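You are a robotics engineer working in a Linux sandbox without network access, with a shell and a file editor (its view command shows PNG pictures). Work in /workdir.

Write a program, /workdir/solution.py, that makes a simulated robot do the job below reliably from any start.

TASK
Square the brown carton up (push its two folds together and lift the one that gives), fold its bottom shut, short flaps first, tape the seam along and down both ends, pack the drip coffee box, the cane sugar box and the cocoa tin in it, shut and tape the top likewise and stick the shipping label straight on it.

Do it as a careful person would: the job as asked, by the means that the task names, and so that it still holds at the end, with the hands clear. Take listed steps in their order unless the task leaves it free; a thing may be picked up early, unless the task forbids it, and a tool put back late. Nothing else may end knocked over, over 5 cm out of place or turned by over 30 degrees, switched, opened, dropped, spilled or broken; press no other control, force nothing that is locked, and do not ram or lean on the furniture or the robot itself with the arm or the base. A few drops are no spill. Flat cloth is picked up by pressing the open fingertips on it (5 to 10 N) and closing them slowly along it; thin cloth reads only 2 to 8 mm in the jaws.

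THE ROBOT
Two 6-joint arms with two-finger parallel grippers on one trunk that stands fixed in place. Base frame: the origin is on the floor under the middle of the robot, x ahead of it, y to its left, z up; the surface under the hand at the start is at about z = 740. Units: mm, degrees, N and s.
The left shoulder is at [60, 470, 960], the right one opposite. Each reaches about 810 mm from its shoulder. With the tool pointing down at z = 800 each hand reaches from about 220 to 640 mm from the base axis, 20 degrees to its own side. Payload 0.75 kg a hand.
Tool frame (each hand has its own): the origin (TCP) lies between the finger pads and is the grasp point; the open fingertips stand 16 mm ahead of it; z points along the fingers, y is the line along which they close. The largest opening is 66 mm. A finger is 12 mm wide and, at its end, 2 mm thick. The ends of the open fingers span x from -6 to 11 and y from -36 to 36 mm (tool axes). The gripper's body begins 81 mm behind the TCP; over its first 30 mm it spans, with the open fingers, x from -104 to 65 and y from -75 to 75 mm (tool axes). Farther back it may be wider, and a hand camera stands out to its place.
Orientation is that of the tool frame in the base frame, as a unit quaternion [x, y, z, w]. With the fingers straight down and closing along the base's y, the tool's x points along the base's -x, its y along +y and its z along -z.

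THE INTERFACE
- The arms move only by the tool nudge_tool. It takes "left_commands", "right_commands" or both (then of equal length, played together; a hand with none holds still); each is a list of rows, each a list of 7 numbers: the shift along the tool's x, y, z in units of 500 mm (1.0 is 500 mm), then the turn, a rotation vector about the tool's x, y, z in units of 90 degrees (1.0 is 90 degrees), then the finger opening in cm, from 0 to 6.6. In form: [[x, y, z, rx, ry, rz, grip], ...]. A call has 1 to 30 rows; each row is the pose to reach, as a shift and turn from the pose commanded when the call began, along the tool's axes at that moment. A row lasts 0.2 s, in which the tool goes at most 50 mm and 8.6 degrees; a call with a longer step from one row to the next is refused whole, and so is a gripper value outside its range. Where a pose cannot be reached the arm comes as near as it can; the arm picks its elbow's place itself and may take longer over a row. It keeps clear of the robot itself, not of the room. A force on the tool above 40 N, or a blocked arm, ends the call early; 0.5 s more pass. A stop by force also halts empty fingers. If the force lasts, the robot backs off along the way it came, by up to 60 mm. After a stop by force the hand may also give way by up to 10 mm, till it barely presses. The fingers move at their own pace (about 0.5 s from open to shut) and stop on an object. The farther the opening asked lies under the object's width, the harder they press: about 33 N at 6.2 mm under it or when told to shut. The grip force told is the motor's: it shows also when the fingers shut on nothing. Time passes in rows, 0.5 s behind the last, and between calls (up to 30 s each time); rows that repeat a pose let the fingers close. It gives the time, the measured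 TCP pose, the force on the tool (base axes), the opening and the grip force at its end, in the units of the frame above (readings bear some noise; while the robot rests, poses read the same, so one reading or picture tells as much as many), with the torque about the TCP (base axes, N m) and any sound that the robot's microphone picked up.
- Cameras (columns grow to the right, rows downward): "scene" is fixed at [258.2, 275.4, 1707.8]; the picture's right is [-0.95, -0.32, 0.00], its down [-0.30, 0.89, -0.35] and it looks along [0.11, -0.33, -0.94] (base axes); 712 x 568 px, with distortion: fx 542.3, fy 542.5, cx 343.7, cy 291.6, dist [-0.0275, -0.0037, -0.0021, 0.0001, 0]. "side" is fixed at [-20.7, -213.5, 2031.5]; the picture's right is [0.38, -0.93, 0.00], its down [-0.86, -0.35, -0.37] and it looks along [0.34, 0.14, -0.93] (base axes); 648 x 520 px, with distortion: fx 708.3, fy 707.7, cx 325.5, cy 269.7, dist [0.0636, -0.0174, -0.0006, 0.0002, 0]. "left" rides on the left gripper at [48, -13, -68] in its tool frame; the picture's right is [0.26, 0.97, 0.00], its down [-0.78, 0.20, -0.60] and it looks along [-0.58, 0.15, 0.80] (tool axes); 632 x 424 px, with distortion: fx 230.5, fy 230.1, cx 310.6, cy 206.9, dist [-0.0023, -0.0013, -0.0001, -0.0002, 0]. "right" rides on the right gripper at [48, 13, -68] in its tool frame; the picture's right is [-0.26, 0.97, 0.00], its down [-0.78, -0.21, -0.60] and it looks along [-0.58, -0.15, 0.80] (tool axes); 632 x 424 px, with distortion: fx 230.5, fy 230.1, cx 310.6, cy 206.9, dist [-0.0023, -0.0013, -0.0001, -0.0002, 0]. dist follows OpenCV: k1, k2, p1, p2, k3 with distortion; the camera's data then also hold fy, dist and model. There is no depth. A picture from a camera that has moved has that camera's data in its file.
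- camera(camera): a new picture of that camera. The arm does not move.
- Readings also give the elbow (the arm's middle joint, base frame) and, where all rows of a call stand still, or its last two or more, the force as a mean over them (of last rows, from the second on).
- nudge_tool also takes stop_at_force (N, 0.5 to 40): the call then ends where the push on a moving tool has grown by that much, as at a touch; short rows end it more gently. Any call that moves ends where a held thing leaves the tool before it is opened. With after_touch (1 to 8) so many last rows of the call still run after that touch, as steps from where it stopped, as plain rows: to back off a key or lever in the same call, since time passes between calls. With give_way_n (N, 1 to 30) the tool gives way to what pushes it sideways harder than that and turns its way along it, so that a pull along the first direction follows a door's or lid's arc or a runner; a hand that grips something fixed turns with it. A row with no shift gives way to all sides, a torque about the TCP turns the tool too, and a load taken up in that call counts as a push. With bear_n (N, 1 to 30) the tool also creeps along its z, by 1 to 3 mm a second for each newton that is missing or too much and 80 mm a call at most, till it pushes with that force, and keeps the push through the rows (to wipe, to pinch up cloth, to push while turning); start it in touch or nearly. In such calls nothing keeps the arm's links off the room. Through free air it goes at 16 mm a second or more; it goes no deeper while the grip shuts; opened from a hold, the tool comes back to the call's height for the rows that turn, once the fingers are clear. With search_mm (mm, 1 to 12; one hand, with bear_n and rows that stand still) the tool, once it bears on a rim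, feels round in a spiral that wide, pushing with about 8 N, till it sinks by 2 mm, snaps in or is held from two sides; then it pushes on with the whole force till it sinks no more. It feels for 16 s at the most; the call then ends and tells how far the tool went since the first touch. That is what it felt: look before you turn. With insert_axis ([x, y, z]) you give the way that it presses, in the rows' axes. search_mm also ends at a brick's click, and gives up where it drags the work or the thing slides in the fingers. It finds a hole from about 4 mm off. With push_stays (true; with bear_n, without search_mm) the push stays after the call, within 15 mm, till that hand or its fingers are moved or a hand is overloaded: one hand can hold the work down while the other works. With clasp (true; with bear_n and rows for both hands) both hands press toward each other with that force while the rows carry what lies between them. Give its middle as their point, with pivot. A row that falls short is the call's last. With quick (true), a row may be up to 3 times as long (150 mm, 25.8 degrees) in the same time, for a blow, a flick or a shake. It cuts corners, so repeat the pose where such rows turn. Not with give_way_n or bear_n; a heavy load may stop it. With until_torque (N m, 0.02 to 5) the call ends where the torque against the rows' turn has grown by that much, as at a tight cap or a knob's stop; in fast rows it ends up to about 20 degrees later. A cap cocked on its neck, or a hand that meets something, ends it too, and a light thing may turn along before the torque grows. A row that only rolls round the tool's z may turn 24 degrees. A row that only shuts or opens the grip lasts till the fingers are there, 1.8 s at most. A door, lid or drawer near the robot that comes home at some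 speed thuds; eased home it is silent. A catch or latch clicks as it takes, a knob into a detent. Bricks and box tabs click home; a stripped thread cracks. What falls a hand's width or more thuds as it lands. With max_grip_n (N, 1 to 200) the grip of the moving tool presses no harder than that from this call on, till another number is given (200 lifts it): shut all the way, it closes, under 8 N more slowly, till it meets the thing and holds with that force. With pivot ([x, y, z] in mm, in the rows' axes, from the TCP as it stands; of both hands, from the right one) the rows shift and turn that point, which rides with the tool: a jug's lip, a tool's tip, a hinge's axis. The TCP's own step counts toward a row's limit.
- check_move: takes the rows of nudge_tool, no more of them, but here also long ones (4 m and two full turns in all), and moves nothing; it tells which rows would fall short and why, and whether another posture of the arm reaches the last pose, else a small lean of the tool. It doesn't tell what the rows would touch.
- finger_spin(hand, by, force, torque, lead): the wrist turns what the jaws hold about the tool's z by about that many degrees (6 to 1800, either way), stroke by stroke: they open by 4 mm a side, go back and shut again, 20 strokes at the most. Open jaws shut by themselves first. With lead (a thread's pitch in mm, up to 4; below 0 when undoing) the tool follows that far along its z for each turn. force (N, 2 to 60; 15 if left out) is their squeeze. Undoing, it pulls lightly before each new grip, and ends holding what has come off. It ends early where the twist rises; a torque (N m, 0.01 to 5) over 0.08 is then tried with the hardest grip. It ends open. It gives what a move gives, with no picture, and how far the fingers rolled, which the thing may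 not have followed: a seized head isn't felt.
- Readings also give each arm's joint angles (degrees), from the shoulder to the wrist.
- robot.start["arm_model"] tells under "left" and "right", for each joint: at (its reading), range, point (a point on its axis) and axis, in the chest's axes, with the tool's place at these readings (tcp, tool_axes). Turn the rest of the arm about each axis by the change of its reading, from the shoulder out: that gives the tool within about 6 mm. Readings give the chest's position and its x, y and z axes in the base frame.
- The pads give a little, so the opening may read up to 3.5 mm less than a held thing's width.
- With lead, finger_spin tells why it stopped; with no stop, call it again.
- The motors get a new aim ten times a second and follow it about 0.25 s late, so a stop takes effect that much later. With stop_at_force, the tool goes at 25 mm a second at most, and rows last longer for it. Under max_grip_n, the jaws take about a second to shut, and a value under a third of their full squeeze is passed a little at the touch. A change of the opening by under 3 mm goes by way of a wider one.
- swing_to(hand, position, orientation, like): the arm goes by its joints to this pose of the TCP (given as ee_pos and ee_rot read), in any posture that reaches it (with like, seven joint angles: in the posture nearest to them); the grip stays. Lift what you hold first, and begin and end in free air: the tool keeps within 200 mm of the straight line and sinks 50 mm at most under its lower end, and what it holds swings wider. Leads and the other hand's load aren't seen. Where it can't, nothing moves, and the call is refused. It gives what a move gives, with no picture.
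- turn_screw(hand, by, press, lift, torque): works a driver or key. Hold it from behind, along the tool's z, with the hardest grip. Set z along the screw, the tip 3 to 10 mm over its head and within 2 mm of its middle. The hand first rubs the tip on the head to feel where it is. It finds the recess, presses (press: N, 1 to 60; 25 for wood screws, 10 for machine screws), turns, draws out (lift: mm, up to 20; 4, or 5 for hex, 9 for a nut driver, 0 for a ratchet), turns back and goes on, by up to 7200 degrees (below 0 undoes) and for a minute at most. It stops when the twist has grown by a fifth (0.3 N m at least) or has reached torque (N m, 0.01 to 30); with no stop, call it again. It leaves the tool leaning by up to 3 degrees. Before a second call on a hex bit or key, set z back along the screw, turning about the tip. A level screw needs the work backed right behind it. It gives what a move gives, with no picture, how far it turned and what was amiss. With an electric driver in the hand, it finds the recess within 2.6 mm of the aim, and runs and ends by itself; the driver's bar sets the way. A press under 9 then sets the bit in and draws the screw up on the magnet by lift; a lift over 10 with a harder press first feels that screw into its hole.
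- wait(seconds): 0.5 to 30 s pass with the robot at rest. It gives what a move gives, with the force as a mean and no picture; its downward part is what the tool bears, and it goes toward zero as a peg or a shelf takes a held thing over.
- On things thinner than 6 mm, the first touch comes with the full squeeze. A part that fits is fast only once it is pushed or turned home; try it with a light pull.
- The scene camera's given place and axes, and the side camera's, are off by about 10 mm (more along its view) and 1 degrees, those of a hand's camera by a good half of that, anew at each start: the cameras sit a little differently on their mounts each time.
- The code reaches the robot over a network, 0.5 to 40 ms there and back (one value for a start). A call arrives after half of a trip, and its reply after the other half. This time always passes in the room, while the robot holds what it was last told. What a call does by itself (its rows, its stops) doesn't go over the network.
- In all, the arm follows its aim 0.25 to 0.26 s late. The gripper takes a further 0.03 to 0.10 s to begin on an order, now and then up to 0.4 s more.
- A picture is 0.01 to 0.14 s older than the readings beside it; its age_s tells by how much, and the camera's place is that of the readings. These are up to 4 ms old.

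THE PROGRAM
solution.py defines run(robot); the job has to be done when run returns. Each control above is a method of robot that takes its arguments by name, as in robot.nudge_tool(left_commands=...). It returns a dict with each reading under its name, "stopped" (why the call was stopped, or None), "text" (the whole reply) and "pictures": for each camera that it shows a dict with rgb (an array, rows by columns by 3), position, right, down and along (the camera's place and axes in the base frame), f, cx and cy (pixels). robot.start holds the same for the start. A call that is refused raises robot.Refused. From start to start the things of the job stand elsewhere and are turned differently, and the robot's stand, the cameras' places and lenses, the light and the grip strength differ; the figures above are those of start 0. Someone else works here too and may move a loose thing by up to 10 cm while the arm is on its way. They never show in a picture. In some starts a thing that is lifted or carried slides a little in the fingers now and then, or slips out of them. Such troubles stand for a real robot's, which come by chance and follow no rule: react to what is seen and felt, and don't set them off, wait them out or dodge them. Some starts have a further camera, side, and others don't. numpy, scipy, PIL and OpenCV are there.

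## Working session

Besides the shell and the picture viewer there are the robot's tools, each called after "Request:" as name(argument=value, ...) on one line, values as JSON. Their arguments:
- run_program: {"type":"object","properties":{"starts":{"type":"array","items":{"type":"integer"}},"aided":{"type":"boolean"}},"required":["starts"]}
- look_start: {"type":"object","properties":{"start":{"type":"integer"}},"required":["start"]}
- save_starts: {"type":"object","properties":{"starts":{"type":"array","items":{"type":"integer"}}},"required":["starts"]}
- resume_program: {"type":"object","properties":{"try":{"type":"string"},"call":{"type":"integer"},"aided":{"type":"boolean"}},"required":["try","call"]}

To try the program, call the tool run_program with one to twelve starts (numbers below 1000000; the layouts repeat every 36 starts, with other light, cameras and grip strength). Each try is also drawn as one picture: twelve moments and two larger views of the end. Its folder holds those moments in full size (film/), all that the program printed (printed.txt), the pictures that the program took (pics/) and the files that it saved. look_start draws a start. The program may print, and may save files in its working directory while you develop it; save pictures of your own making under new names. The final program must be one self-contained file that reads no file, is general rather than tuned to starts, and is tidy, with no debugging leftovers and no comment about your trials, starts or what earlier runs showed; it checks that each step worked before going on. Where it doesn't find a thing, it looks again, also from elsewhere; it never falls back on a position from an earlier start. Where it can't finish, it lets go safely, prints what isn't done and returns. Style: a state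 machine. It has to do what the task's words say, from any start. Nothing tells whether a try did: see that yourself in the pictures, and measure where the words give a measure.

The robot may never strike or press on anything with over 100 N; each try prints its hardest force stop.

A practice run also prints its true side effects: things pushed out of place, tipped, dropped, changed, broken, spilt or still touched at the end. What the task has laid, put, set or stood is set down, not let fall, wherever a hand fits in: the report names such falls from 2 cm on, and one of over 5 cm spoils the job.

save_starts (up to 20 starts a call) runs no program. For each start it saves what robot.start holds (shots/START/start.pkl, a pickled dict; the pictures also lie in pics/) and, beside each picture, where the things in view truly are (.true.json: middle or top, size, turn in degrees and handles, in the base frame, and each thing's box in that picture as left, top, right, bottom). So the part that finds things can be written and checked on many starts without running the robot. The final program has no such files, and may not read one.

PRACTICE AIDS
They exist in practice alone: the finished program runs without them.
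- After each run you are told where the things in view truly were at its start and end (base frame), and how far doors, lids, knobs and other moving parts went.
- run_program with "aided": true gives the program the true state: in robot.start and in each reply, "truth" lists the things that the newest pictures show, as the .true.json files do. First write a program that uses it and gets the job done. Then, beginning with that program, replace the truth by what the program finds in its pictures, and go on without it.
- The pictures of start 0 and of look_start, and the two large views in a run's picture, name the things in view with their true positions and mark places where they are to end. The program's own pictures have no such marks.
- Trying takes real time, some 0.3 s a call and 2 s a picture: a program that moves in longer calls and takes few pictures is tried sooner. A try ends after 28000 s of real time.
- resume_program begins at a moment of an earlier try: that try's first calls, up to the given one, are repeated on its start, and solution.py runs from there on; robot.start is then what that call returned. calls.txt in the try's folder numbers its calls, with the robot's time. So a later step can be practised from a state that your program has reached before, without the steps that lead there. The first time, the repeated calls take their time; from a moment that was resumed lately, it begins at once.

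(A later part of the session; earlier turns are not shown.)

View /workdir/view/m.png

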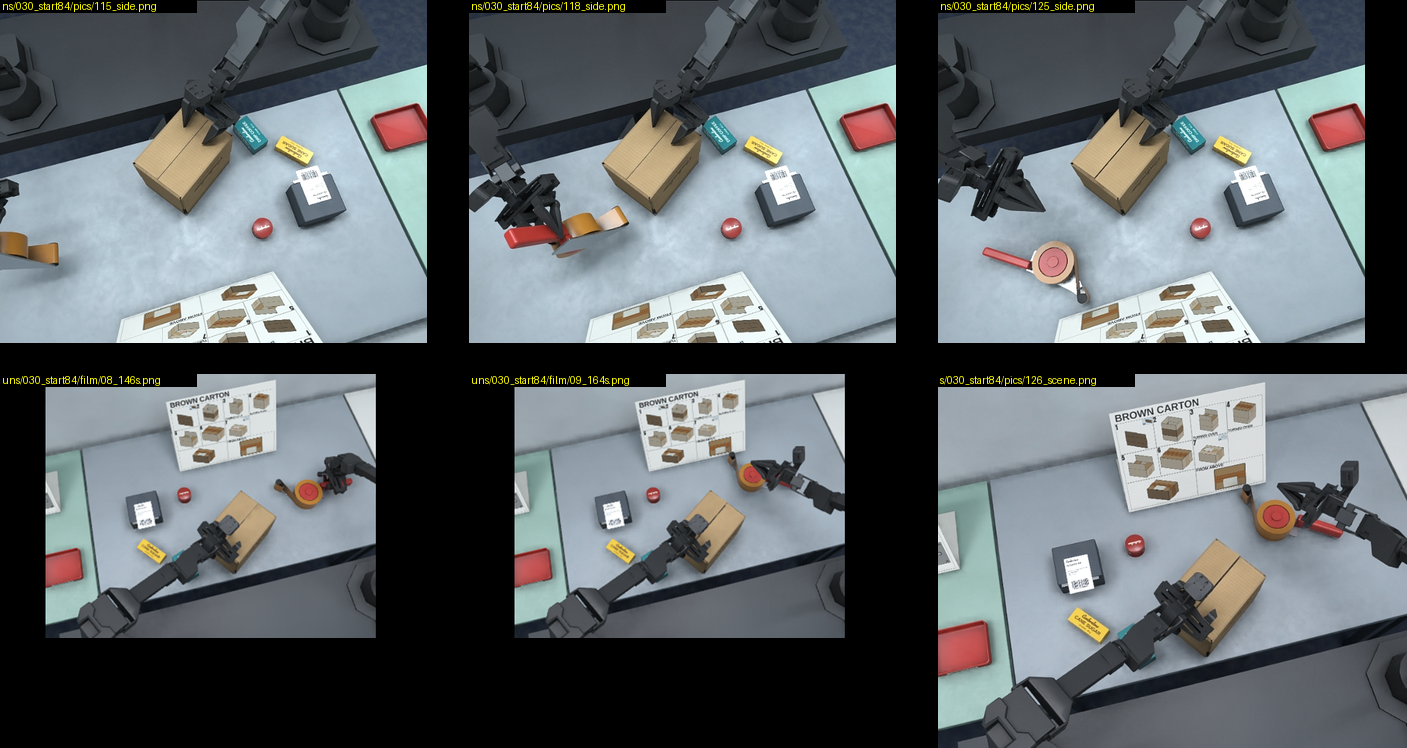

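```bash
cd /workdir
cat dev/e9.py; grep -n "def run" -A12 dev/e7.py dev/e8.py | cut -c1-220
```

```text
def run(robot):
    b=Bot(robot); s=start_no(); v=s//36
    try:
        u,hd,z=toggle(b)
        if ang(b)<6: return
        overbend(b,u,hd,z,135,40); b.wait(1); cstate(b)
        c,u,vv,w=frame(b); hd=head(u); print(c,u,vv,w)
        g,f,p,ro=[(0,15,30,0),(20,15,30,0),(66,15,25,0),(0,22,20,0)][v]
        clasp2(b,c,hd,0,p,f,g,ro)
        c2=V(400,-70,740+126.5)
        k=[(c,hd,0,p),(c+95*Z,hd,0,0),((c+c2)/2*V(1,1,0)+915*Z,-85,-45,0),(c2+45*Z,-80,-90,0),(c2-1*Z,-80,-90,0)]
        for i in range(4): carry2(b,k[i:i+2],f,ro); print('     ',frame(b)[0])
        letgo(b,V(*cs(-80),0)); b.look('side'); b.look('scene'); cstate(b); print(frame(b))
    finally: finish(b)
dev/e7.py:47:def run(robot):
dev/e7.py-48-    b=Bot(robot); s=start_no(); v=s//36
dev/e7.py-49-    try:
dev/e7.py-50-        if v==0: (trial(b,'a',pitched(-90,68,0),pitched(90,43,0),-1) or trial(b,'b',pitched(-90,58,0),pitched(90,43,0),1,27)) and onward(b)
dev/e7.py-51-        if v==1: (trial(b,'a',pitched(-90,68,0),pitched(90,60,0),3.5) or trial(b,'b',pitched(-90,68,0),pitched(90,60,0),5,27)) and onward(b)
dev/e7.py-52-        if v==2: expC(b)
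dev/e7.py-53-    finally: finish(b)
--
dev/e8.py:1:def run(robot):
dev/e8.py-2-    b=Bot(robot); s=start_no(); v=s//36
dev/e8.py-3-    try:
dev/e8.py-4-        u,hd,z=toggle(b)
dev/e8.py-5-        if ang(b)<6: return
dev/e8.py-6-        overbend(b,u,hd,z,[135,140][v],[35,50][v]); b.wait(2); cstate(b); b.look('side')
dev/e8.py-7-        c,u,w=tube(b); hd=math.degrees(math.atan2(u[1],u[0])); print(c,u,w)
dev/e8.py-8-        clasp(b,c,u,0)
dev/e8.py-9-        c2=V(410,-110,740+79+50)
dev/e8.py-10-        carry(b,[(c,hd,0,30),(c+75*Z,hd,0,10)]); carry(b,[(c+75*Z,hd,0,10),(c2+30*Z,-80,-90,0)]); b.look('side')
dev/e8.py-11-        print(tube(b)); carry(b,[(c2+30*Z,-80,-90,0),(c2-2*Z,-80,-90,0)]); letgo(b,V(*cs(-80),0)); b.look('side'); b.look('scene')
dev/e8.py-12-        print(b.L.q,b.R.q)
dev/e8.py-13-    finally: finish(b)
```

```bash
cd /workdir; ls; ls dev tools; wc -l dev/*.py
```

```text
dev
pics
runs
shots
solution.py
start0
tools
view
dev:
e1.py
e10.py
e11.py
e12.py
e2.py
e3.py
e4.py
e5.py
e6.py
e7.py
e8.py
e9.py
lib0.py
lib1.py
plan.py
s1.py
s2.py
s3.py
s4.py
s5.py

tools:
cam.py
dry.py
jf.py
jf2.py
jf3.py
last.sh
layout.py
mk.sh
montage.py
out.sh
   23 dev/e1.py
   10 dev/e10.py
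    7 dev/e11.py
   15 dev/e12.py
   31 dev/e2.py
   63 dev/e3.py
  109 dev/e4.py
   85 dev/e5.py
   15 dev/e6.py
   53 dev/e7.py
   13 dev/e8.py
   14 dev/e9.py
  135 dev/lib0.py
  164 dev/lib1.py
   53 dev/plan.py
   44 dev/s1.py
   57 dev/s2.py
   74 dev/s3.py
   51 dev/s4.py
   40 dev/s5.py
 1056 total
```

```bash
cd /workdir; cat dev/lib1.py
```

```text
import re, math, pickle, json, os, builtins
import numpy as np
import cv2
from scipy.spatial.transform import Rotation as Rot
from scipy.optimize import least_squares
np.set_printoptions(precision=1, suppress=True, linewidth=170)
_out=open('out.txt','a',buffering=1) if 'runs' in os.getcwd() else None
def print(*a,**k): builtins.print(*a,file=_out,**k)
DRY=False
def V(*a): return np.array(a, float)
def unit(v): v=np.asarray(v,float); return v/np.linalg.norm(v)
def rot(axis, deg): return Rot.from_rotvec(unit(axis)*math.radians(deg)).as_matrix()
X,Y,Z=np.eye(3)
def rvec(R): return np.degrees(Rot.from_matrix(R).as_rotvec())
def turn(v): return Rot.from_rotvec(np.radians(v)).as_matrix()
def slerp(A,B,t): return A@turn(rvec(A.T@B)*t)
def cs(a): return math.cos(math.radians(a)),math.sin(math.radians(a))
SH={'left':V(60,470,960),'right':V(60,-470,960)}
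SG={'left':-1,'right':1}
LU=math.hypot(300,60); AU=math.degrees(math.atan2(60,300)); LF=300.; LT=199.8
R0=np.column_stack([-Z,Y,X])
LO=V(-175,-104,2,-175,-105,-175); HI=V(175,70,178,175,126,175)
def pitched(head,down,roll=0): return rot(Z,head)@rot(Y,down)@rot(X,roll)@R0
def chain(h,q):
    s=SG[h]; A=rot(Z,s*q[0]); ay=A@Y
    A=A@rot(Y,q[1]); e=SH[h]+A@V(60,0,300)
    A=A@rot(Y,q[2]-90); f=A@X; w=e+LF*f
    A=A@rot(X,s*q[3]); by=A@Y; A=A@rot(Y,q[4])@rot(X,s*q[5])
    return w+LT*A@X, A@R0, np.array([s*Z,ay,ay,s*f,by,s*A@X]), np.array([SH[h],SH[h],e,w,w,w])
def fk(h,q): return chain(h,q)[:2]
def iks(h,p,R):
    s=SG[h]; w=p-LT*R[:,2]-SH[h]
    q0=math.degrees(math.atan2(w[1],w[0])); r=math.hypot(w[0],w[1]); d=np.linalg.norm(w)
    if d>LU+LF-1 or d<60: return []
    a=math.degrees(math.acos((LU**2+d*d-LF**2)/(2*LU*d))); b=math.degrees(math.acos((LU**2+LF**2-d*d)/(2*LU*LF)))
    q1=90-math.degrees(math.atan2(w[2],r))-a-AU; q2=180-b+AU
    e=Rot.from_matrix((rot(Z,q0)@rot(Y,q1+q2-90)).T@R@R0.T).as_euler('XYX',degrees=True)
    return [V(s*q0,q1,q2,s*k[0],k[1],s*k[2]) for k in (e,V((e[0]+360)%360-180,-e[1],(e[2]+360)%360-180))]
def ik(h,p,R,near):
    c=[near+(q-near+180)%360-180 for q in iks(h,p,R)]
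    if not c: raise RuntimeError(f'unreachable {h} {p}')
    return min(c,key=lambda q:np.abs(q-near).sum())
SAG=np.array([[0,0,0,0],[.19,.64,.16,.43],[0,.57,.05,.38],[0,0,.92,0],[0,0,.55,-.16],[0,0,0,0]])/300
FRIC=V(.34,.13,.36,.22,.18,.42); FRIC_LOAD=V(0,.51,.36,0,0,0); GIVE=V(.76,.32,.29,.92,.51,2.)/1000
def joint_model(h,q):
    p,R,ax,pt=chain(h,q); mass=np.array([pt[2],pt[3],p,p+100*R[:,0]])
    F=np.einsum('jk,jmk->jm',ax,np.cross(mass[None]-pt[:,None],-Z)); F[:,3]-=F[:,2]
    sag=(F*SAG).sum(1)
    return sag,FRIC+FRIC_LOAD*abs(sag),p,R,ax,pt
class Arm:
    def __init__(s,h,r):
        s.h=h; s.q=np.delete(V(*r[h+'_joint angles']),2); s.dir=np.zeros(6); s.g=66.; s.F=np.zeros(3); s.tip=V(0,0,16); s.load=None
        s.p,s.R=fk(h,s.q); s.cmd=(s.p,s.R)
    def command(s,q,F):
        sag,fr,p,R,ax,pt=joint_model(s.h,q)
        tau=(ax*np.cross(p+R@s.tip-pt,F)).sum(1)
        if s.load is not None: tau+=(ax*np.cross(p+R@s.load[0]-pt,s.load[1]*Z)).sum(1)
        return q-sag+fr*s.dir+GIVE*tau
    def step(s,p,R,g,F):
        q=ik(s.h,p,R,s.q); s.dir=np.clip(s.dir+(q-s.q)/.08,-1,1); s.q=q; s.p,s.R,s.g,s.F=p,R,g,F
        s.worst=max(getattr(s,'worst',0),np.linalg.norm(p-LT*R[:,2]-SH[s.h]))
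        if (q<LO).any() or (q>HI).any(): print('LIMIT',s.h,q)
        return (*fk(s.h,s.command(q,F)),g)
    def line(s,p=None,R=None,g=None,F=None,step=30,deg=6,n=1,frm=None):
        p0,R_,g0,F0=frm or (s.p,s.R,s.g,s.F)
        p=p0 if p is None else np.asarray(p,float); R=R_ if R is None else R; g=g0 if g is None else g; F=F0 if F is None else np.asarray(F,float)
        n=max(n,math.ceil(max(np.linalg.norm(p-p0)/step,np.linalg.norm(rvec(R_.T@R))/deg,np.linalg.norm(F-F0)/4)))
        return [(p0+(p-p0)*k/n,slerp(R_,R,k/n),g,F0+(F-F0)*k/n) for k in range(1,n+1)]
    def by(s,d,**k): return s.line(s.p+np.asarray(d,float),**k)
    def to(s,P,R=None,**k):
        R=s.R if R is None else R
        return s.line(np.asarray(P,float)-R@s.tip,R,**k)
    @property
    def P(s): return s.p+s.R@s.tip
class Bot:
    def __init__(s,robot,arms=None):
        s.r=robot; s.last=dict(robot.start); s.n=0; s.pics={}; s.log=[]; s.T={}
        s.arm=arms or {h:Arm(h,s.last) for h in SH}; s.L=s.arm['left']; s.R=s.arm['right']; s.note()
    def note(s):
        t=s.last.get('truth') or []
        if isinstance(t,dict): t=t['things']
        s.now={x['name']:x for x in t}; s.T.update(s.now)
    def pose(s,h): return (s.arm[h].p,s.arm[h].R) if DRY else (V(*s.last[h+'_ee_pos']), Rot.from_quat(s.last[h+'_ee_rot']).as_matrix())
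    def at(s,h): p,R=s.pose(h); return p+R@s.arm[h].tip
    def err(s,h): return s.at(h)-s.arm[h].P
    def force(s,h): return V(*s.last[h+'_contact_force'])
    def took(s,r):
        s.n+=1; s.last.update(r); s.pics.update(r.get('pictures') or {}); s.note()
        s.log.append((s.n,{h:dict(a.__dict__) for h,a in s.arm.items()},{k:v for k,v in r.items() if k!='pictures'}))
        for l in r['text'].split('\n'):
            if re.search('sound|hear|micro',l): print('   SOUND',l[:120])
        return r
    def play(s,left=None,right=None,**kw):
        paths={h:v for h,v in (('left',left),('right',right)) if v}
        n=max(len(v) for v in paths.values()); rows={h:[] for h in paths}; prev={h:s.arm[h].cmd for h in paths}
        for k in range(n):
            nxt={h:s.arm[h].step(*v[min(k,len(v)-1)]) for h,v in paths.items()}
            m=max(math.ceil(max(np.linalg.norm(nxt[h][0]-prev[h][0])/49,np.linalg.norm(rvec(prev[h][1].T@nxt[h][1]))/8.5,.1)) for h in paths)
            for h in paths:
                rows[h]+=[(prev[h][0]+(nxt[h][0]-prev[h][0])*j/m,slerp(prev[h][1],nxt[h][1],j/m),nxt[h][2]) for j in range(1,m+1)]
            prev=nxt
        n=len(rows[h]); per=math.ceil(n/math.ceil(n/30))
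        for i in range(0,n,per):
            a={}
            for h,v in rows.items():
                p0,R_=s.arm[h].cmd
                a[h+'_commands']=[list(map(float,np.r_[R_.T@(p-p0)/500, rvec(R_.T@R)/90, g/10])) for p,R,g in v[i:i+per]]
                s.arm[h].cmd=v[i:i+per][-1][:2]
            r=s.took(s.r.nudge_tool(**a,**kw))
            if r['stopped']:
                print('STOP',s.n,r['stopped'][:110])
                for h in rows:
                    A=s.arm[h]; A.q=np.delete(V(*r[h+'_joint angles']),2); A.p,A.R=fk(h,A.q); A.dir[:]=0; A.F=np.zeros(3); A.cmd=fk(h,A.command(A.q,A.F))
                break
        return r
    def go(s,h,P=None,R=None,kw={},**k):
        a=s.arm[h]; return s.play(**{h:a.to(a.P if P is None else P,R,**k)},**kw)
    def by(s,h,d,kw={},**k): return s.play(**{h:s.arm[h].by(d,**k)},**kw)
    def swing(s,h,P,R,near=None):
        a=s.arm[h]; p=np.asarray(P,float)-R@a.tip
        c=[q for q in iks(h,p,R) if (q>LO+3).all() and (q<HI-3).all()]
        if not c: raise RuntimeError(f'no posture {h} {p} {iks(h,p,R)}')
        q=min(c,key=lambda q:np.abs(q[3:]-(V(0,40,0) if near is None else near)).sum())
        a.dir=np.sign(q-a.q); a.q=q; a.p,a.R,a.F=p,R,np.zeros(3); qc=a.command(q,a.F); a.cmd=fk(h,qc)
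        return s.took(s.r.swing_to(hand=h,position=list(map(float,a.cmd[0])),orientation=list(map(float,Rot.from_matrix(a.cmd[1]).as_quat())),like=list(map(float,np.insert(qc,2,0)))))
    def look(s,c): return s.took(s.r.camera(camera=c))['pictures'][c]
    def wait(s,t): return s.took(s.r.wait(seconds=t))
    def show(s,tag='',hs='lr',end='\n'):
        print(f'[{s.n}] {tag}',*[f'{h[0]} {s.at(h)} e{s.err(h)} F{np.round(s.force(h)).astype(int)}' for h in SH if h[0] in hs],end=end)
def cstate(b,tag=''):
    T=b.now; c=T.get('brown carton',{})
    s=' '.join(f"{''.join(w[0] for w in n.split()[2:])}={t['now']:.0f}" for n,t in sorted(T.items()) if 'now' in t and 'carton' in n and (abs(t['now'])>0.6) and 'back wall' not in n)
    print(f' <{tag}>',np.array(c.get('centre',[]),int),c.get('yaw'),c.get('tilt'),s)
def finish(b):
    if DRY: return
    pickle.dump(b.log,open('log.pkl','wb')); print('calls',b.n,'t',b.last['time'])
def start_no():
    m=re.search(r'start(\d+)',os.getcwd()); return int(m.group(1)) if m else 0
def resume(robot,tryname,n):
    L=pickle.load(open(f'/workdir/runs/{tryname}/log.pkl','rb')); arms={}; T={}
    for k,a,r in L:
        t=r.get('truth') or []
        T.update({x['name']:x for x in (t['things'] if isinstance(t,dict) else t)})
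        if k==n:
            for h in SH: arms[h]=Arm.__new__(Arm); arms[h].__dict__.update(a[h])
            break
    b=Bot(robot,arms); b.n=n; b.log=[x for x in L if x[0]<=n]; b.T={**T,**b.T}; return b
def ang(b): return b.T['brown carton left wall']['now']
def geom(b):
    p=V(*b.T['brown carton back wall']['pivot']); q=V(*b.T['brown carton left wall']['pivot'])
    return p, q+unit(q-p)*150
def mv(b,h,P,R,g,near=None):
    b.arm[h].g=g
    if b.pose(h)[0][2]>900: b.swing(h,P,R,near)
    else: b.go(h,P,R)
def low(R,g=0):
    c=[V(x,y,16) for x in(-5,5) for y in(-2-g/2,2+g/2)]; m=min((R@k)[2] for k in c)
    return np.mean([k for k in c if (R@k)[2]<m+.3],0)
def land(b,hs,P,R,g=0):
    for h,p,r in zip(hs,P,R): b.arm[h].tip=low(r,g); mv(b,h,V(*p,790),r,g)
    b.play(**{h:b.arm[h].to(V(*p,752),step=20,n=4) for h,p in zip(hs,P)})
    b.play(**{h:b.arm[h].to(V(*p,735),step=6) for h,p in zip(hs,P)})
    return {h:b.at(h)[2] for h in hs}
def way(a,P,R,g=None,F=None): return (P-R@a.tip,R,a.g if g is None else g,np.zeros(3) if F is None else np.asarray(F,float))
```

```bash
cd /workdir; cat dev/s1.py dev/s2.py dev/plan.py
```

```text
def toggle(b,f=22):
    pr,pl=geom(b); L,R=b.L,b.R; u=unit((pr-pl)*V(1,1,0)); hd=math.degrees(math.atan2(u[1],u[0]))
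    z=land(b,list(SH),[(pl-12*u)[:2],(pr+22*u)[:2]],[pitched(hd,68),pitched(hd+180,58)])
    b.play(L.to(V(*L.P[:2],z['left']-3)),R.to(V(*R.P[:2],z['right']+3)))
    b.play(L.by(6*u,n=3),R.by(-24*u,step=6))
    b.play(L.line(F=f*u),R.line(F=-f*u)); b.show('full',end=''); cstate(b)
    b.by('right',(0,0,24),step=4); b.show('',end=''); cstate(b)
    return u,hd,z
def overbend(b,u,hd,z,top=135,amax=35):
    L,R=b.L,b.R; L.tip=R.tip=V(-5,0,16); th0=ang(b)
    H=L.P*V(1,1,0)+u*211+Z*(z['left']+3.5-1)
    def pose(th,al,pl,pr,f):
        ca,sa=cs(al); cb,sb=cs(th-al); A=H+210*(-u*ca+Z*sa); B=H+150*(u*cb+Z*sb); d=unit(B-A); e=1+3*min(th,90)/90
        return way(L,A-e*d,pitched(hd,pl),F=f*d),way(R,B+e*d,pitched(hd+180,pr),F=-f*d)
    I=np.interp
    ths=np.arange(th0+4,top+1,4.); path=[pose(t,I(t,[50,top],[0,amax]),I(t,[15,60,top],[68,45,15]),I(t,[30,top],[58,30]),I(t,[10,25,45,90,135],[17,12,10,5,4])) for t in ths]
    for i in range(0,len(path),5):
        b.play(*map(list,zip(*path[i:i+5]))); b.show('%.0f'%ths[i:i+5][-1],end=''); cstate(b)
    b.look('side'); b.look('scene')
    ths=np.arange(top-4,89,-4.); path=[pose(t,I(t,[94,top],[0,amax]),I(t,[100,top],[42,15]),30,I(t,[90,135],[0,4])) for t in ths]
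    for i in range(0,len(path),6):
        b.play(*map(list,zip(*path[i:i+6]))); b.show('%.0f'%ths[i:i+6][-1],end=''); cstate(b)
    b.play(L.by(-40*u+25*Z,F=(0,0,0),step=10),R.by(50*u,F=(0,0,0),step=10)); cstate(b,'free')
def tube(b):
    """centre of the carton and axes: u along the front wall to the right, w toward the bottom flaps"""
    T=b.T; p=V(*T['brown carton back wall']['pivot']); q=V(*T['brown carton left wall']['pivot']); u=unit(p-q)
    a=V(*T['brown carton left wall']['axis']); c=V(*T['brown carton left wall']['centre'])+u*106.7
    return c,u,unit(a)
def clasp(b,c,u,r0,p0=30,f=7):
    L,R=b.L,b.R; L.tip=R.tip=V(0,0,16); hd=math.degrees(math.atan2(u[1],u[0]))
    RL,RR=pitched(hd,p0,r0),pitched(hd+180,p0,-r0)
    b.play(L.to(c-u*150,RL,g=66),R.to(c+u*150,RR,g=66))
    b.play(L.to(c-u*110,step=12),R.to(c+u*110,step=12)); b.play(L.line(F=f*u),R.line(F=-f*u)); b.show('clasp',end=''); cstate(b)
def carry(b,keys,f=7):
    """keys: (centre, heading, roll, pitch)"""
    L,R=b.L,b.R; P=[]
    for a,e in zip(keys,keys[1:]):
        n=math.ceil(max(np.linalg.norm(e[0]-a[0])/20,*[abs(e[k]-a[k])/5 for k in(1,2,3)],1))
        for k in range(1,n+1):
            c,hd,r,p=[x+(y-x)*k/n for x,y in zip(a,e)]; u=V(*cs(hd),0); tilt=p*math.cos(math.radians(r))
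            P.append((way(L,c-110*u,pitched(hd,0,r)@rot(Y,tilt),F=f*u),way(R,c+110*u,pitched(hd+180,0,-r)@rot(Y,tilt),F=-f*u)))
    b.play(*map(list,zip(*P))); b.show('carry',end=''); cstate(b)
def letgo(b,u):
    L,R=b.L,b.R; b.play(L.line(F=(0,0,0))+L.by(-35*u,F=(0,0,0),step=12),R.line(F=(0,0,0))+R.by(35*u,F=(0,0,0),step=12)); cstate(b,'free')
def frame(b):
    """centre, u (along the long walls), v (front to back), w (toward the bottom flaps)"""
    T=b.T; p=V(*T['brown carton back wall']['pivot']); q=V(*T['brown carton left wall']['pivot']); u=unit(p-q)
    w=unit(V(*T['brown carton left wall']['axis'])); v=unit(q-V(*T['brown carton left wall']['centre'])-1.75*u)
    return (p+q)/2-75*v,u,v,w
def head(u): return math.degrees(math.atan2(u[1],u[0]))
def clasp2(b,c,hd,r0,p0,f,g,ro=0,e=108):
    L,R=b.L,b.R; L.tip=R.tip=V(0,0,16); u=V(*cs(hd),0); tilt=p0*math.cos(math.radians(r0))
    RL,RR=pitched(hd,0,r0)@rot(Y,tilt),pitched(hd+180,0,-r0)@rot(Y,tilt)@rot(Z,ro)
    b.play(L.to(c-u*150,RL,g=g),R.to(c+u*150,RR,g=g))
    b.play(L.to(c-u*e,step=12),R.to(c+u*e,step=12)); b.play(L.line(F=f*u),R.line(F=-f*u)); b.show('clasp',end=''); cstate(b)
def carry2(b,keys,f,ro=0,e=108):
    L,R=b.L,b.R; P=[]
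    for a,z in zip(keys,keys[1:]):
        n=math.ceil(max(np.linalg.norm(z[0]-a[0])/20,*[abs(z[k]-a[k])/5 for k in(1,2,3)],1))
        for k in range(1,n+1):
            c,hd,r,p=[x+(y-x)*k/n for x,y in zip(a,z)]; u=V(*cs(hd),0); tilt=p*math.cos(math.radians(r))
            P.append((way(L,c-e*u,pitched(hd,0,r)@rot(Y,tilt),F=f*u),way(R,c+e*u,pitched(hd+180,0,-r)@rot(Y,tilt)@rot(Z,ro),F=-f*u)))
    b.play(*map(list,zip(*P))); b.show('carry',end=''); cstate(b)
I=np.interp
def shortflaps(b,c,u,zh,reps,r=50,g=66):
    L,R=b.L,b.R; L.tip=R.tip=V(0,0,16); hd=head(u)
    def pose(th,off=0,f=3):
        co,si=cs(th); p=I(th,[0,90,140,165],[30,45,66,85]); out=[]
        for a,sg,h,ro in((L,-1,hd,-180),(R,1,hd+180,180)):
            n=sg*u*co+Z*si; P=c*V(1,1,0)+sg*u*(106.7-r*si)+Z*(zh+r*co)+n*(4+off)
            out.append(way(a,P,pitched(h,p,ro),g,-f*n))
        return out
    s=pose(0,40,0)
    b.play(L.by(-u*20)+L.line(*s[0],frm=(L.p-u*20,L.R,L.g,L.F)),R.by(u*20)+R.line(*s[1],frm=(R.p+u*20,R.R,R.g,R.F)))
    s=pose(0,3,0); b.play(L.line(*s[0],step=12),R.line(*s[1],step=12)); b.show('at',end=''); cstate(b)
    th=0
    for top,dwell in reps:
        b.play(*map(list,zip(*[pose(t,0,min(4,t/15)) for t in np.linspace(th+5,top,int((top-th)/7))]))); b.show('%.0f'%top,end=''); cstate(b)
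        if th==0: b.look('side')
        for k in range(0,dwell,30): b.wait(min(30,dwell-k))
        cstate(b,'held %d'%dwell); th=60
        b.play(*map(list,zip(*[pose(t,0,0) for t in np.arange(top-10,th-1,-10)]))); cstate(b,'free'); b.wait(10); cstate(b,'10s')
    b.play(L.by(50*Z-30*u),R.by(50*Z+30*u)); cstate(b,'free')
def longflaps(b,c,u,zh,r=55,press=10):
    L,R=b.L,b.R; L.tip=R.tip=V(0,0,16); hd=head(u); v=-np.cross(Z,u); c=c*V(1,1,0)+zh*Z
    def pose(th,off=0,f=3):
        co,si=cs(th); out=[]
        for a,sg,h,ro in((L,1,hd,-180),(R,-1,hd+180,180)):
            n=sg*v*co+Z*si; P=c+sg*v*(76.7-r*si)+Z*r*co+n*(4+off)+sg*u*I(th,[20,80],[10,-18])
            out.append(way(a,P,pitched(h+I(th,[0,60],[5,0]),38,ro),0,-f*n))
        return out
    s=pose(0,25,0); up=[(x[0]+Z*35,*x[1:]) for x in s]
    b.play(L.line(*up[0]),R.line(*up[1])); b.play(L.line(*s[0]),R.line(*s[1])); b.show('at',end=''); cstate(b)
    s=pose(0,8,0); b.play(L.line(*s[0],step=12),R.line(*s[1],step=12)); b.show('at',end=''); cstate(b)
    ths=list(np.arange(7.5,91,7.5))
    for i in range(0,len(ths),3):
        b.play(*map(list,zip(*[pose(t,I(t,[0,30],[8,0]),min(4,t/10)) for t in ths[i:i+3]]))); b.show('%.0f'%ths[i:i+3][-1],end=''); cstate(b)
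    b.play(right=R.line(F=-8*Z)); b.look('side'); b.wait(3); cstate(b)
    b.play(L.to(c+v*55+Z*75-u*20,F=(0,0,0))); cstate(b,'left off')
    b.play(L.to(c+v*28+Z*75-u*55,g=66)); b.play(L.to(c+v*28+Z*40-u*55,step=12)); b.play(L.to(c+Z*5-u*55,step=8)); b.play(L.line(F=-press*Z)); b.show('hold',end=''); cstate(b)
    b.play(right=R.by(50*Z+40*u,F=(0,0,0))); b.show('hold',end=''); cstate(b)
HAND=np.array([[0,0,16],[0,36,16],[0,-36,16],[0,75,-90],[0,-75,-90],[-104,0,-100],[65,0,-85],[0,0,-200]],float)
def dense(path,deg=8,mm=40):
    out=[path[0][:2]]
    for a,e in zip(path,path[1:]):
        n=math.ceil(max(np.linalg.norm(e[0]-a[0])/mm,np.linalg.norm(rvec(a[1].T@e[1]))/deg,1e-3))
        out+=[(a[0]+(e[0]-a[0])*k/n,slerp(a[1],e[1],k/n)) for k in range(1,n+1)]
    return out
def room(h,path,q):
    """least distance (degrees, or 2 mm of reach) from a limit along a path begun in posture q"""
    m=30.
    for p,R in dense(path):
        d=LU+LF-np.linalg.norm(p-LT*R[:,2]-SH[h])
        if d<2: return -100+d
        n=ik(h,p,R,q); m=min(m,d/2,(n-LO).min(),(HI-n).min(),45-abs(n-q).max()); q=n
    return m
def posture(h,paths,now=None):
    """the path and the first posture with the most room; earlier paths are preferred"""
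    best=(-999,paths[0],None)
    for i,path in enumerate(paths):
        for q in iks(h,*path[0][:2]):
            m=min(room(h,path,q),14)-i*.5-(0 if now is None else abs(q-now).max()/200)
            if m>best[0]: best=(m,path,q)
    if best[0]<0: print('NO ROOM',h,best[0],best[2])
    if best[2] is None: raise RuntimeError(f'out of reach {h} {paths[0][0][0]}')
    return best[1],best[2]
def clear(b,h,q0,q1):
    for t in np.linspace(0,1,25)[1:-1]:
        p,R=fk(h,q0+(q1-q0)*t); P=p+HAND@R.T
        if P[:,2].min()<min(845,fk(h,q0)[0][2]-30,fk(h,q1)[0][2]-30): b.why=('low',t,P[P[:,2].argmin()]); return False
        for c,hd,size,top in getattr(b,'things',[]):
            Q=(P-c)@rot(Z,hd)
            if ((abs(Q[:,0])<size[0]+12)&(abs(Q[:,1])<size[1]+12)&(P[:,2]<top+12)).any(): b.why=('thing',t,P[0]); return False
    return True
def joints(b,h,q):
    a=b.arm[h]; a.dir=np.sign(q-a.q); a.q=q; a.p,a.R=fk(h,q); a.F=np.zeros(3); qc=a.command(q,a.F); a.cmd=fk(h,qc)
    return b.took(b.r.swing_to(hand=h,position=list(map(float,a.cmd[0])),orientation=list(map(float,Rot.from_matrix(a.cmd[1]).as_quat())),like=list(map(float,np.insert(qc,2,0)))))
def travel(b,h,q):
    a=b.arm[h]
    if not (abs(q-a.q).max()<70 and clear(b,h,a.q,q)):
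        up=lambda w:np.r_[25,-12,88,w[3:]]
        for via in ([np.r_[up(q)[:3],(q+a.q)[3:]/2]],[up(a.q),up(q)]):
            s=[a.q,*via,q]
            if all(clear(b,h,x,y) for x,y in zip(s,s[1:])): break
        else: print('NOT CLEAR',h,b.why,a.q,q)
        for x in via: joints(b,h,x)
    joints(b,h,q)
def enter(b,left=None,right=None):
    """choose among the paths offered for each hand, and bring the hand to its beginning"""
    out=[]
    for h,paths in(('left',left),('right',right)):
        if paths is None: continue
        path,q=posture(h,paths,b.arm[h].q); travel(b,h,q); out.append(path)
    return out
```

```bash
cd /workdir; cat dev/s3.py dev/s4.py
```

```text
def arc(a,c,n,half,zh,r,heading,pitch,roll,ths,f=0,off=0):
    """waypoints of a tip on the outer face of the flap that lies toward n from the middle c"""
    out=[]
    for th,f,off in np.broadcast(ths,f,off):
        co,si=cs(th); m=n*co+Z*si; P=c*V(1,1,0)+n*(half-r*si)+Z*(zh+r*co)+m*(3+off)
        out.append(way(a,P,pitched(heading(th,P),pitch(th),roll),0,-f*m))
    return out
def raised(w,d): return (w[0]+d,*w[1:])
def inplane(h): return lambda t,P:head(P-SH[h])
def trace(b,l,r,i,j): return b.play(b.L.line(*l[i],step=15)+l[i+1:j],b.R.line(*r[i],step=15)+r[i+1:j])
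def shortflaps(b,c,u,zh,top=152,r=48):
    L,R=b.L,b.R; L.tip=R.tip=V(0,0,16); hd=head(u); pitch=lambda t:I(t,[0,90,150],[28,45,75])
    ths=np.r_[0,0,np.linspace(5,top,20),np.arange(top-10,79,-10)]; f=np.minimum(5,ths/15)*(np.arange(len(ths))<22); off=np.r_[35,3,ths[2:]*0]
    l,r=arc(L,c,-u,106.7,zh,r,inplane('left'),pitch,0,ths,f,off),arc(R,c,u,106.7,zh,r,lambda t,P:hd+180-I(t,[60,130],[20,5]),pitch,180,ths,f,off)
    enter(b,[[raised(l[0],70*Z)]+l],[[raised(r[0],70*Z)]+r])
    trace(b,l,r,0,1); trace(b,l,r,1,2); b.show('at',end=''); cstate(b)
    for i in range(2,22,5): trace(b,l,r,i,i+5); b.show('%.0f'%ths[i+4],end=''); cstate(b)
    b.wait(10); cstate(b,'held')
    trace(b,l,r,22,99); b.play(L.by(80*Z-40*u),R.by(80*Z+40*u)); cstate(b,'free')
def fork(a,c,u,zh,ths,f,off,side,r=55,g=32):
    """the flap to the left of u stands between the fingers; side 1 pushes it in, -1 out"""
    a.tip=V(0,side*g/2,16); v=np.cross(Z,u); out=[]
    for th,f,off in np.broadcast(ths,f,off):
        co,si=cs(th); m=side*(v*co+Z*si); P=c*V(1,1,0)+v*(76.7-r*si)+Z*(zh+r*co)+m*2+v*side*off-22*u
        if side>0 and th<0: P=P+v*(75-r)*-si
        hd=head(P-SH['left']) if a.h=='left' else head(u)-12
        out.append(way(a,P,pitched(hd,I(th,[20,70],[58,42]),I(th,[20,60],[0,-45])),g,-f*m))
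    return out
def splay(b,c,u,zh,top=-72):
    ths=np.r_[0,np.linspace(0,top,11),np.linspace(top+10,-25,4)]; f=np.minimum(3,-ths/12)*(np.arange(16)<12); off=np.r_[14,ths[1:]*0]
    P=[fork(a,c,s*u,zh,ths,f,off,-1) for a,s in((b.L,1),(b.R,-1))]
    l,r=enter(b,*[[[raised(p[0],60*Z)]+p+[raised(p[-1],70*Z)]] for p in P])
    for i in(0,1,2): trace(b,l,r,i,i+1)
    b.show('at',end=''); cstate(b); trace(b,l,r,3,8); b.show('',end=''); cstate(b); trace(b,l,r,8,13); b.show('',end=''); cstate(b); b.wait(5)
    trace(b,l,r,13,17); trace(b,l,r,17,18); cstate(b,'free')
def longflaps(b,c,u,zh,th0=-33,press=10):
    L,R=b.L,b.R; v=np.cross(Z,u); top=c*V(1,1,0)+zh*Z
    ths=np.r_[th0,np.linspace(th0,90,17)]; f=np.minimum(4.5,(ths-th0)/10); off=np.r_[15,ths[1:]*0]
    P=[fork(a,c,s*u,zh,ths,f,off,1) for a,s in((b.L,1),(b.R,-1))]
    l,r=enter(b,*[[[raised(p[0],60*Z)]+p] for p in P])
    for i in(0,1,2): trace(b,l,r,i,i+1)
    b.show('at',end=''); cstate(b)
    for i in range(3,19,4): trace(b,l,r,i,i+4); b.show('%.0f'%ths[i+2],end=''); cstate(b)
    b.play(L.line(F=-5*Z),R.line(F=-8*Z)); b.wait(3); cstate(b)
    L.tip=V(0,33,16); b.play(L.to(top+v*40+Z*22-u*30,g=66,F=(0,0,0),step=8)); cstate(b,'left off')
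    b.play(L.to(top+v*33+Z*15-u*35,pitched(head(top-SH['left']),42,0),step=8)); L.tip=V(0,0,16)
    b.play(L.to(top+Z*5-u*35,step=8)); b.play(L.line(F=-press*Z)); b.show('hold',end=''); cstate(b)
    b.play(right=R.by(70*Z+30*u,F=(0,0,0))); b.show('hold',end=''); cstate(b)
def clasp_path(b,keys,f,e=108,cross=45):
    """keys: (centre, heading, roll, pitch)"""
    P=[]
    for a,z in zip(keys,keys[1:]):
        n=math.ceil(max(np.linalg.norm(z[0]-a[0])/20,*[abs(z[k]-a[k])/5 for k in(1,2,3)],1))
        for k in range(len(P)>0,n+1):
            c,hd,r,p=[x+(y-x)*k/n for x,y in zip(a,z)]; u=V(*cs(hd),0)
            P.append([way(A,c-s*e*u,pitched(hd+90-90*s,0,s*r+cross)@rot(Y,p*1.414*cs(s*r+cross)[0]),66,s*f*u) for A,s in((b.L,1),(b.R,-1))])
    return list(map(list,zip(*P)))
def turnover(b,keys,f=15):
    L,R=b.L,b.R; L.tip=R.tip=V(0,0,16); u0=V(*cs(keys[0][1]),0); u1=V(*cs(keys[-1][1]),0); c=[[],[]]
    free=lambda w,d:(w[0]+d,w[1],66,np.zeros(3)); best=-1e9
    for cross in(45,-45):
        c=[[[free(p[0],s*45*u0+70*Z),free(p[0],s*42*u0),free(p[0],0),*p,free(p[-1],0),free(p[-1],s*35*u1),free(p[-1],s*45*u1+200*Z)]] for p,s in zip(clasp_path(b,keys,f,cross=cross),(-1,1))]
        m=min(max([room(h,p[0],q) for q in iks(h,*p[0][0][:2])]+[-999]) for h,p in zip(SH,c)); print('cross',cross,m)
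        if m>best: best,paths=m,c
    l,r=enter(b,*paths); n=len(l)
    for i in range(4): trace(b,l,r,i,i+1)
    b.show('clasp',end=''); cstate(b)
    for i in range(4,n-3,10): trace(b,l,r,i,min(i+10,n-3)); b.show('carry',end=''); cstate(b)
    for i in range(n-3,n): trace(b,l,r,i,i+1)
    cstate(b,'free')
def pose(b,c,H):
    if DRY: return c,V(*cs(H),0)
    b.look('scene'); b.wait(.5); b.look('side'); b.wait(.5); c,u,v,w=frame(b); assert abs(w[2])>.95; v=v*np.sign(np.cross(u,v)[2]); hd=(head(u)+head(v)-90)/2; print(c,head(u),head(v)-90)
    return c,V(*cs(hd),0)
class Box:
    def __init__(s,c,u,rim): s.c=V(c[0],c[1],rim); s.u=u; s.v=np.cross(Z,u)
    def at(s,u,v,z): return s.c+u*s.u+v*s.v+z*Z
def hand(a,P,tip,hd,pitch,roll,g,F=(0,0,0)):
    """pose with the tool's point tip at P; hd None: in the arm's own plane"""
    p=P
    for _ in range(3):
        R=pitched(head(p-SH[a.h]) if hd is None else hd,pitch,roll); p=P-R@tip
    return p,R,g,np.asarray(F,float)
def ends(b,B):
    return (b.L,-1,None),(b.R,1,head(B.u)+180-12)
def run2(b,l,r,i,j,tag=''):
    b.play(l and b.L.line(*l[i],step=15)+l[i+1:j],r and b.R.line(*r[i],step=15)+r[i+1:j]); b.show(tag,end=''); cstate(b)
def shut(b,B,top=114,r=48,p=31):
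    P=[]
    for a,e,hd in ends(b,B):
        alt=[]
        for flip in(0,180):
            k=-1 if flip else 1; mid=V(0,0,16); a.tip=mid; out=-e*B.v
            def short(th,off=0):
                co,si=cs(th); m=e*B.u*co+Z*si
                return hand(a,B.at(e*(106.7-r*si),0,r*co)+m*(3+off),mid,hd,I(th,[0,90,114],[28,40,48]),flip,40,-m*min(4,th/20)*(off==0))
            def fork(u,bi,zi,th,rr,pitch,fi,fo):
                """inner tip at (bi,zi), outer tip on the long flap"""
                co,si=cs(th); bo,zo=76.7-rr*si+2*co,3.5+rr*co+2*si; db,dn=bo-bi,(zo-zi)/cs(pitch)[0]
                return hand(a,B.at(e*u,-e*(bi+bo)/2,(zi+zo)/2),mid,hd,pitch,flip+math.degrees(math.atan2(dn,db)),np.clip(math.hypot(db,dn)-3,0,66),-fi*Z-fo*out)
            def inner(u,z,ro,fi=0,fo=0): return hand(a,B.at(e*u,-e*25,z),V(0,-k*34,16),hd,p,flip+ro,66,-fi*Z-fo*out)
            def keys(K): return [fork(*(V(*x)+(V(*y)-V(*x))*t)) for x,y in zip(K,K[1:]) for t in(1/3,2/3,1)]
            w=[raised(short(0,35),70*Z),short(0,35),short(0,3)]+[short(t) for t in np.linspace(5,top,14)]      #0..16
            w+=[short(t,1) for t in(105,90,75,60)]+[hand(a,B.at(e*140,0,50),mid,hd,p,flip,66)]                #17..21
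            w+=[inner(140,50,10),inner(70,45,10),inner(70,20,10),inner(70,-3,15,2)]                           #22..25
            w+=[inner(70,-3,x,I(x,[30,78],[2,3.5]),I(x,[30,50,78],[0,2.8,3.6])) for x in np.linspace(21,78,11)]   #26..36
            w+=keys([(53,25,-3,38,64,p,4,3.6),(56,22,-3,52,60,p,5,3.3),(58,18,-3,66,58,p,5,3)])                #37..42
            w+=[inner(70,-3,88,2,2),inner(100,20,85),inner(150,55,60),inner(150,110,0)]                        #43..46
            def long(th,off=0):
                co,si=cs(th); m=out*co+Z*si; rr=I(th,[30,90],[58,48])
                return hand(a,B.at(e*25,-e*(76.7-rr*si),3.5+rr*co)+m*(3+off),mid,hd,52,flip,0,-m*I(th,[25,60,90],[1,5.5,8])*(off==0))
            w+=[raised(long(25,25),50*Z),long(25,18)]+[long(t) for t in np.linspace(25,90,14)]+[long(90,20),long(90,70)]   #47,48,49..62,63,64
            alt.append(w)
        P.append(alt)
    l,r=enter(b,*P)
    for i,j,t in((0,1,''),(1,2,''),(2,3,'at'),(3,17,'short')): run2(b,l,r,i,j,t)
    b.wait(4)
    for i,j,t in((17,21,'back'),(21,22,''),(22,23,''),(23,24,'over'),(24,26,'down'),(26,31,'roll'),(31,37,'roll'),(37,40,'pinch'),(40,43,'pinch')): run2(b,l,r,i,j,t)
    b.wait(8)
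    for i in range(43,49): run2(b,l,r,i,i+1,'out')
    for i,j in((49,53),(53,58),(58,63)): run2(b,l,r,i,j,'long')
    b.wait(8); run2(b,l,r,63,65,'free'); b.play(right=b.R.by(40*Z+100*B.u))
def straddle(b,B,f=10):
    a=b.L; k=lambda z,F=0:hand(a,B.at(-40,0,z),V(0,0,16),None,45,0,66,-F*Z)
    for w in(k(75),k(35,2),k(6,f)): b.play(a.line(*w,step=8)); b.show('hold',end=''); cstate(b)
```

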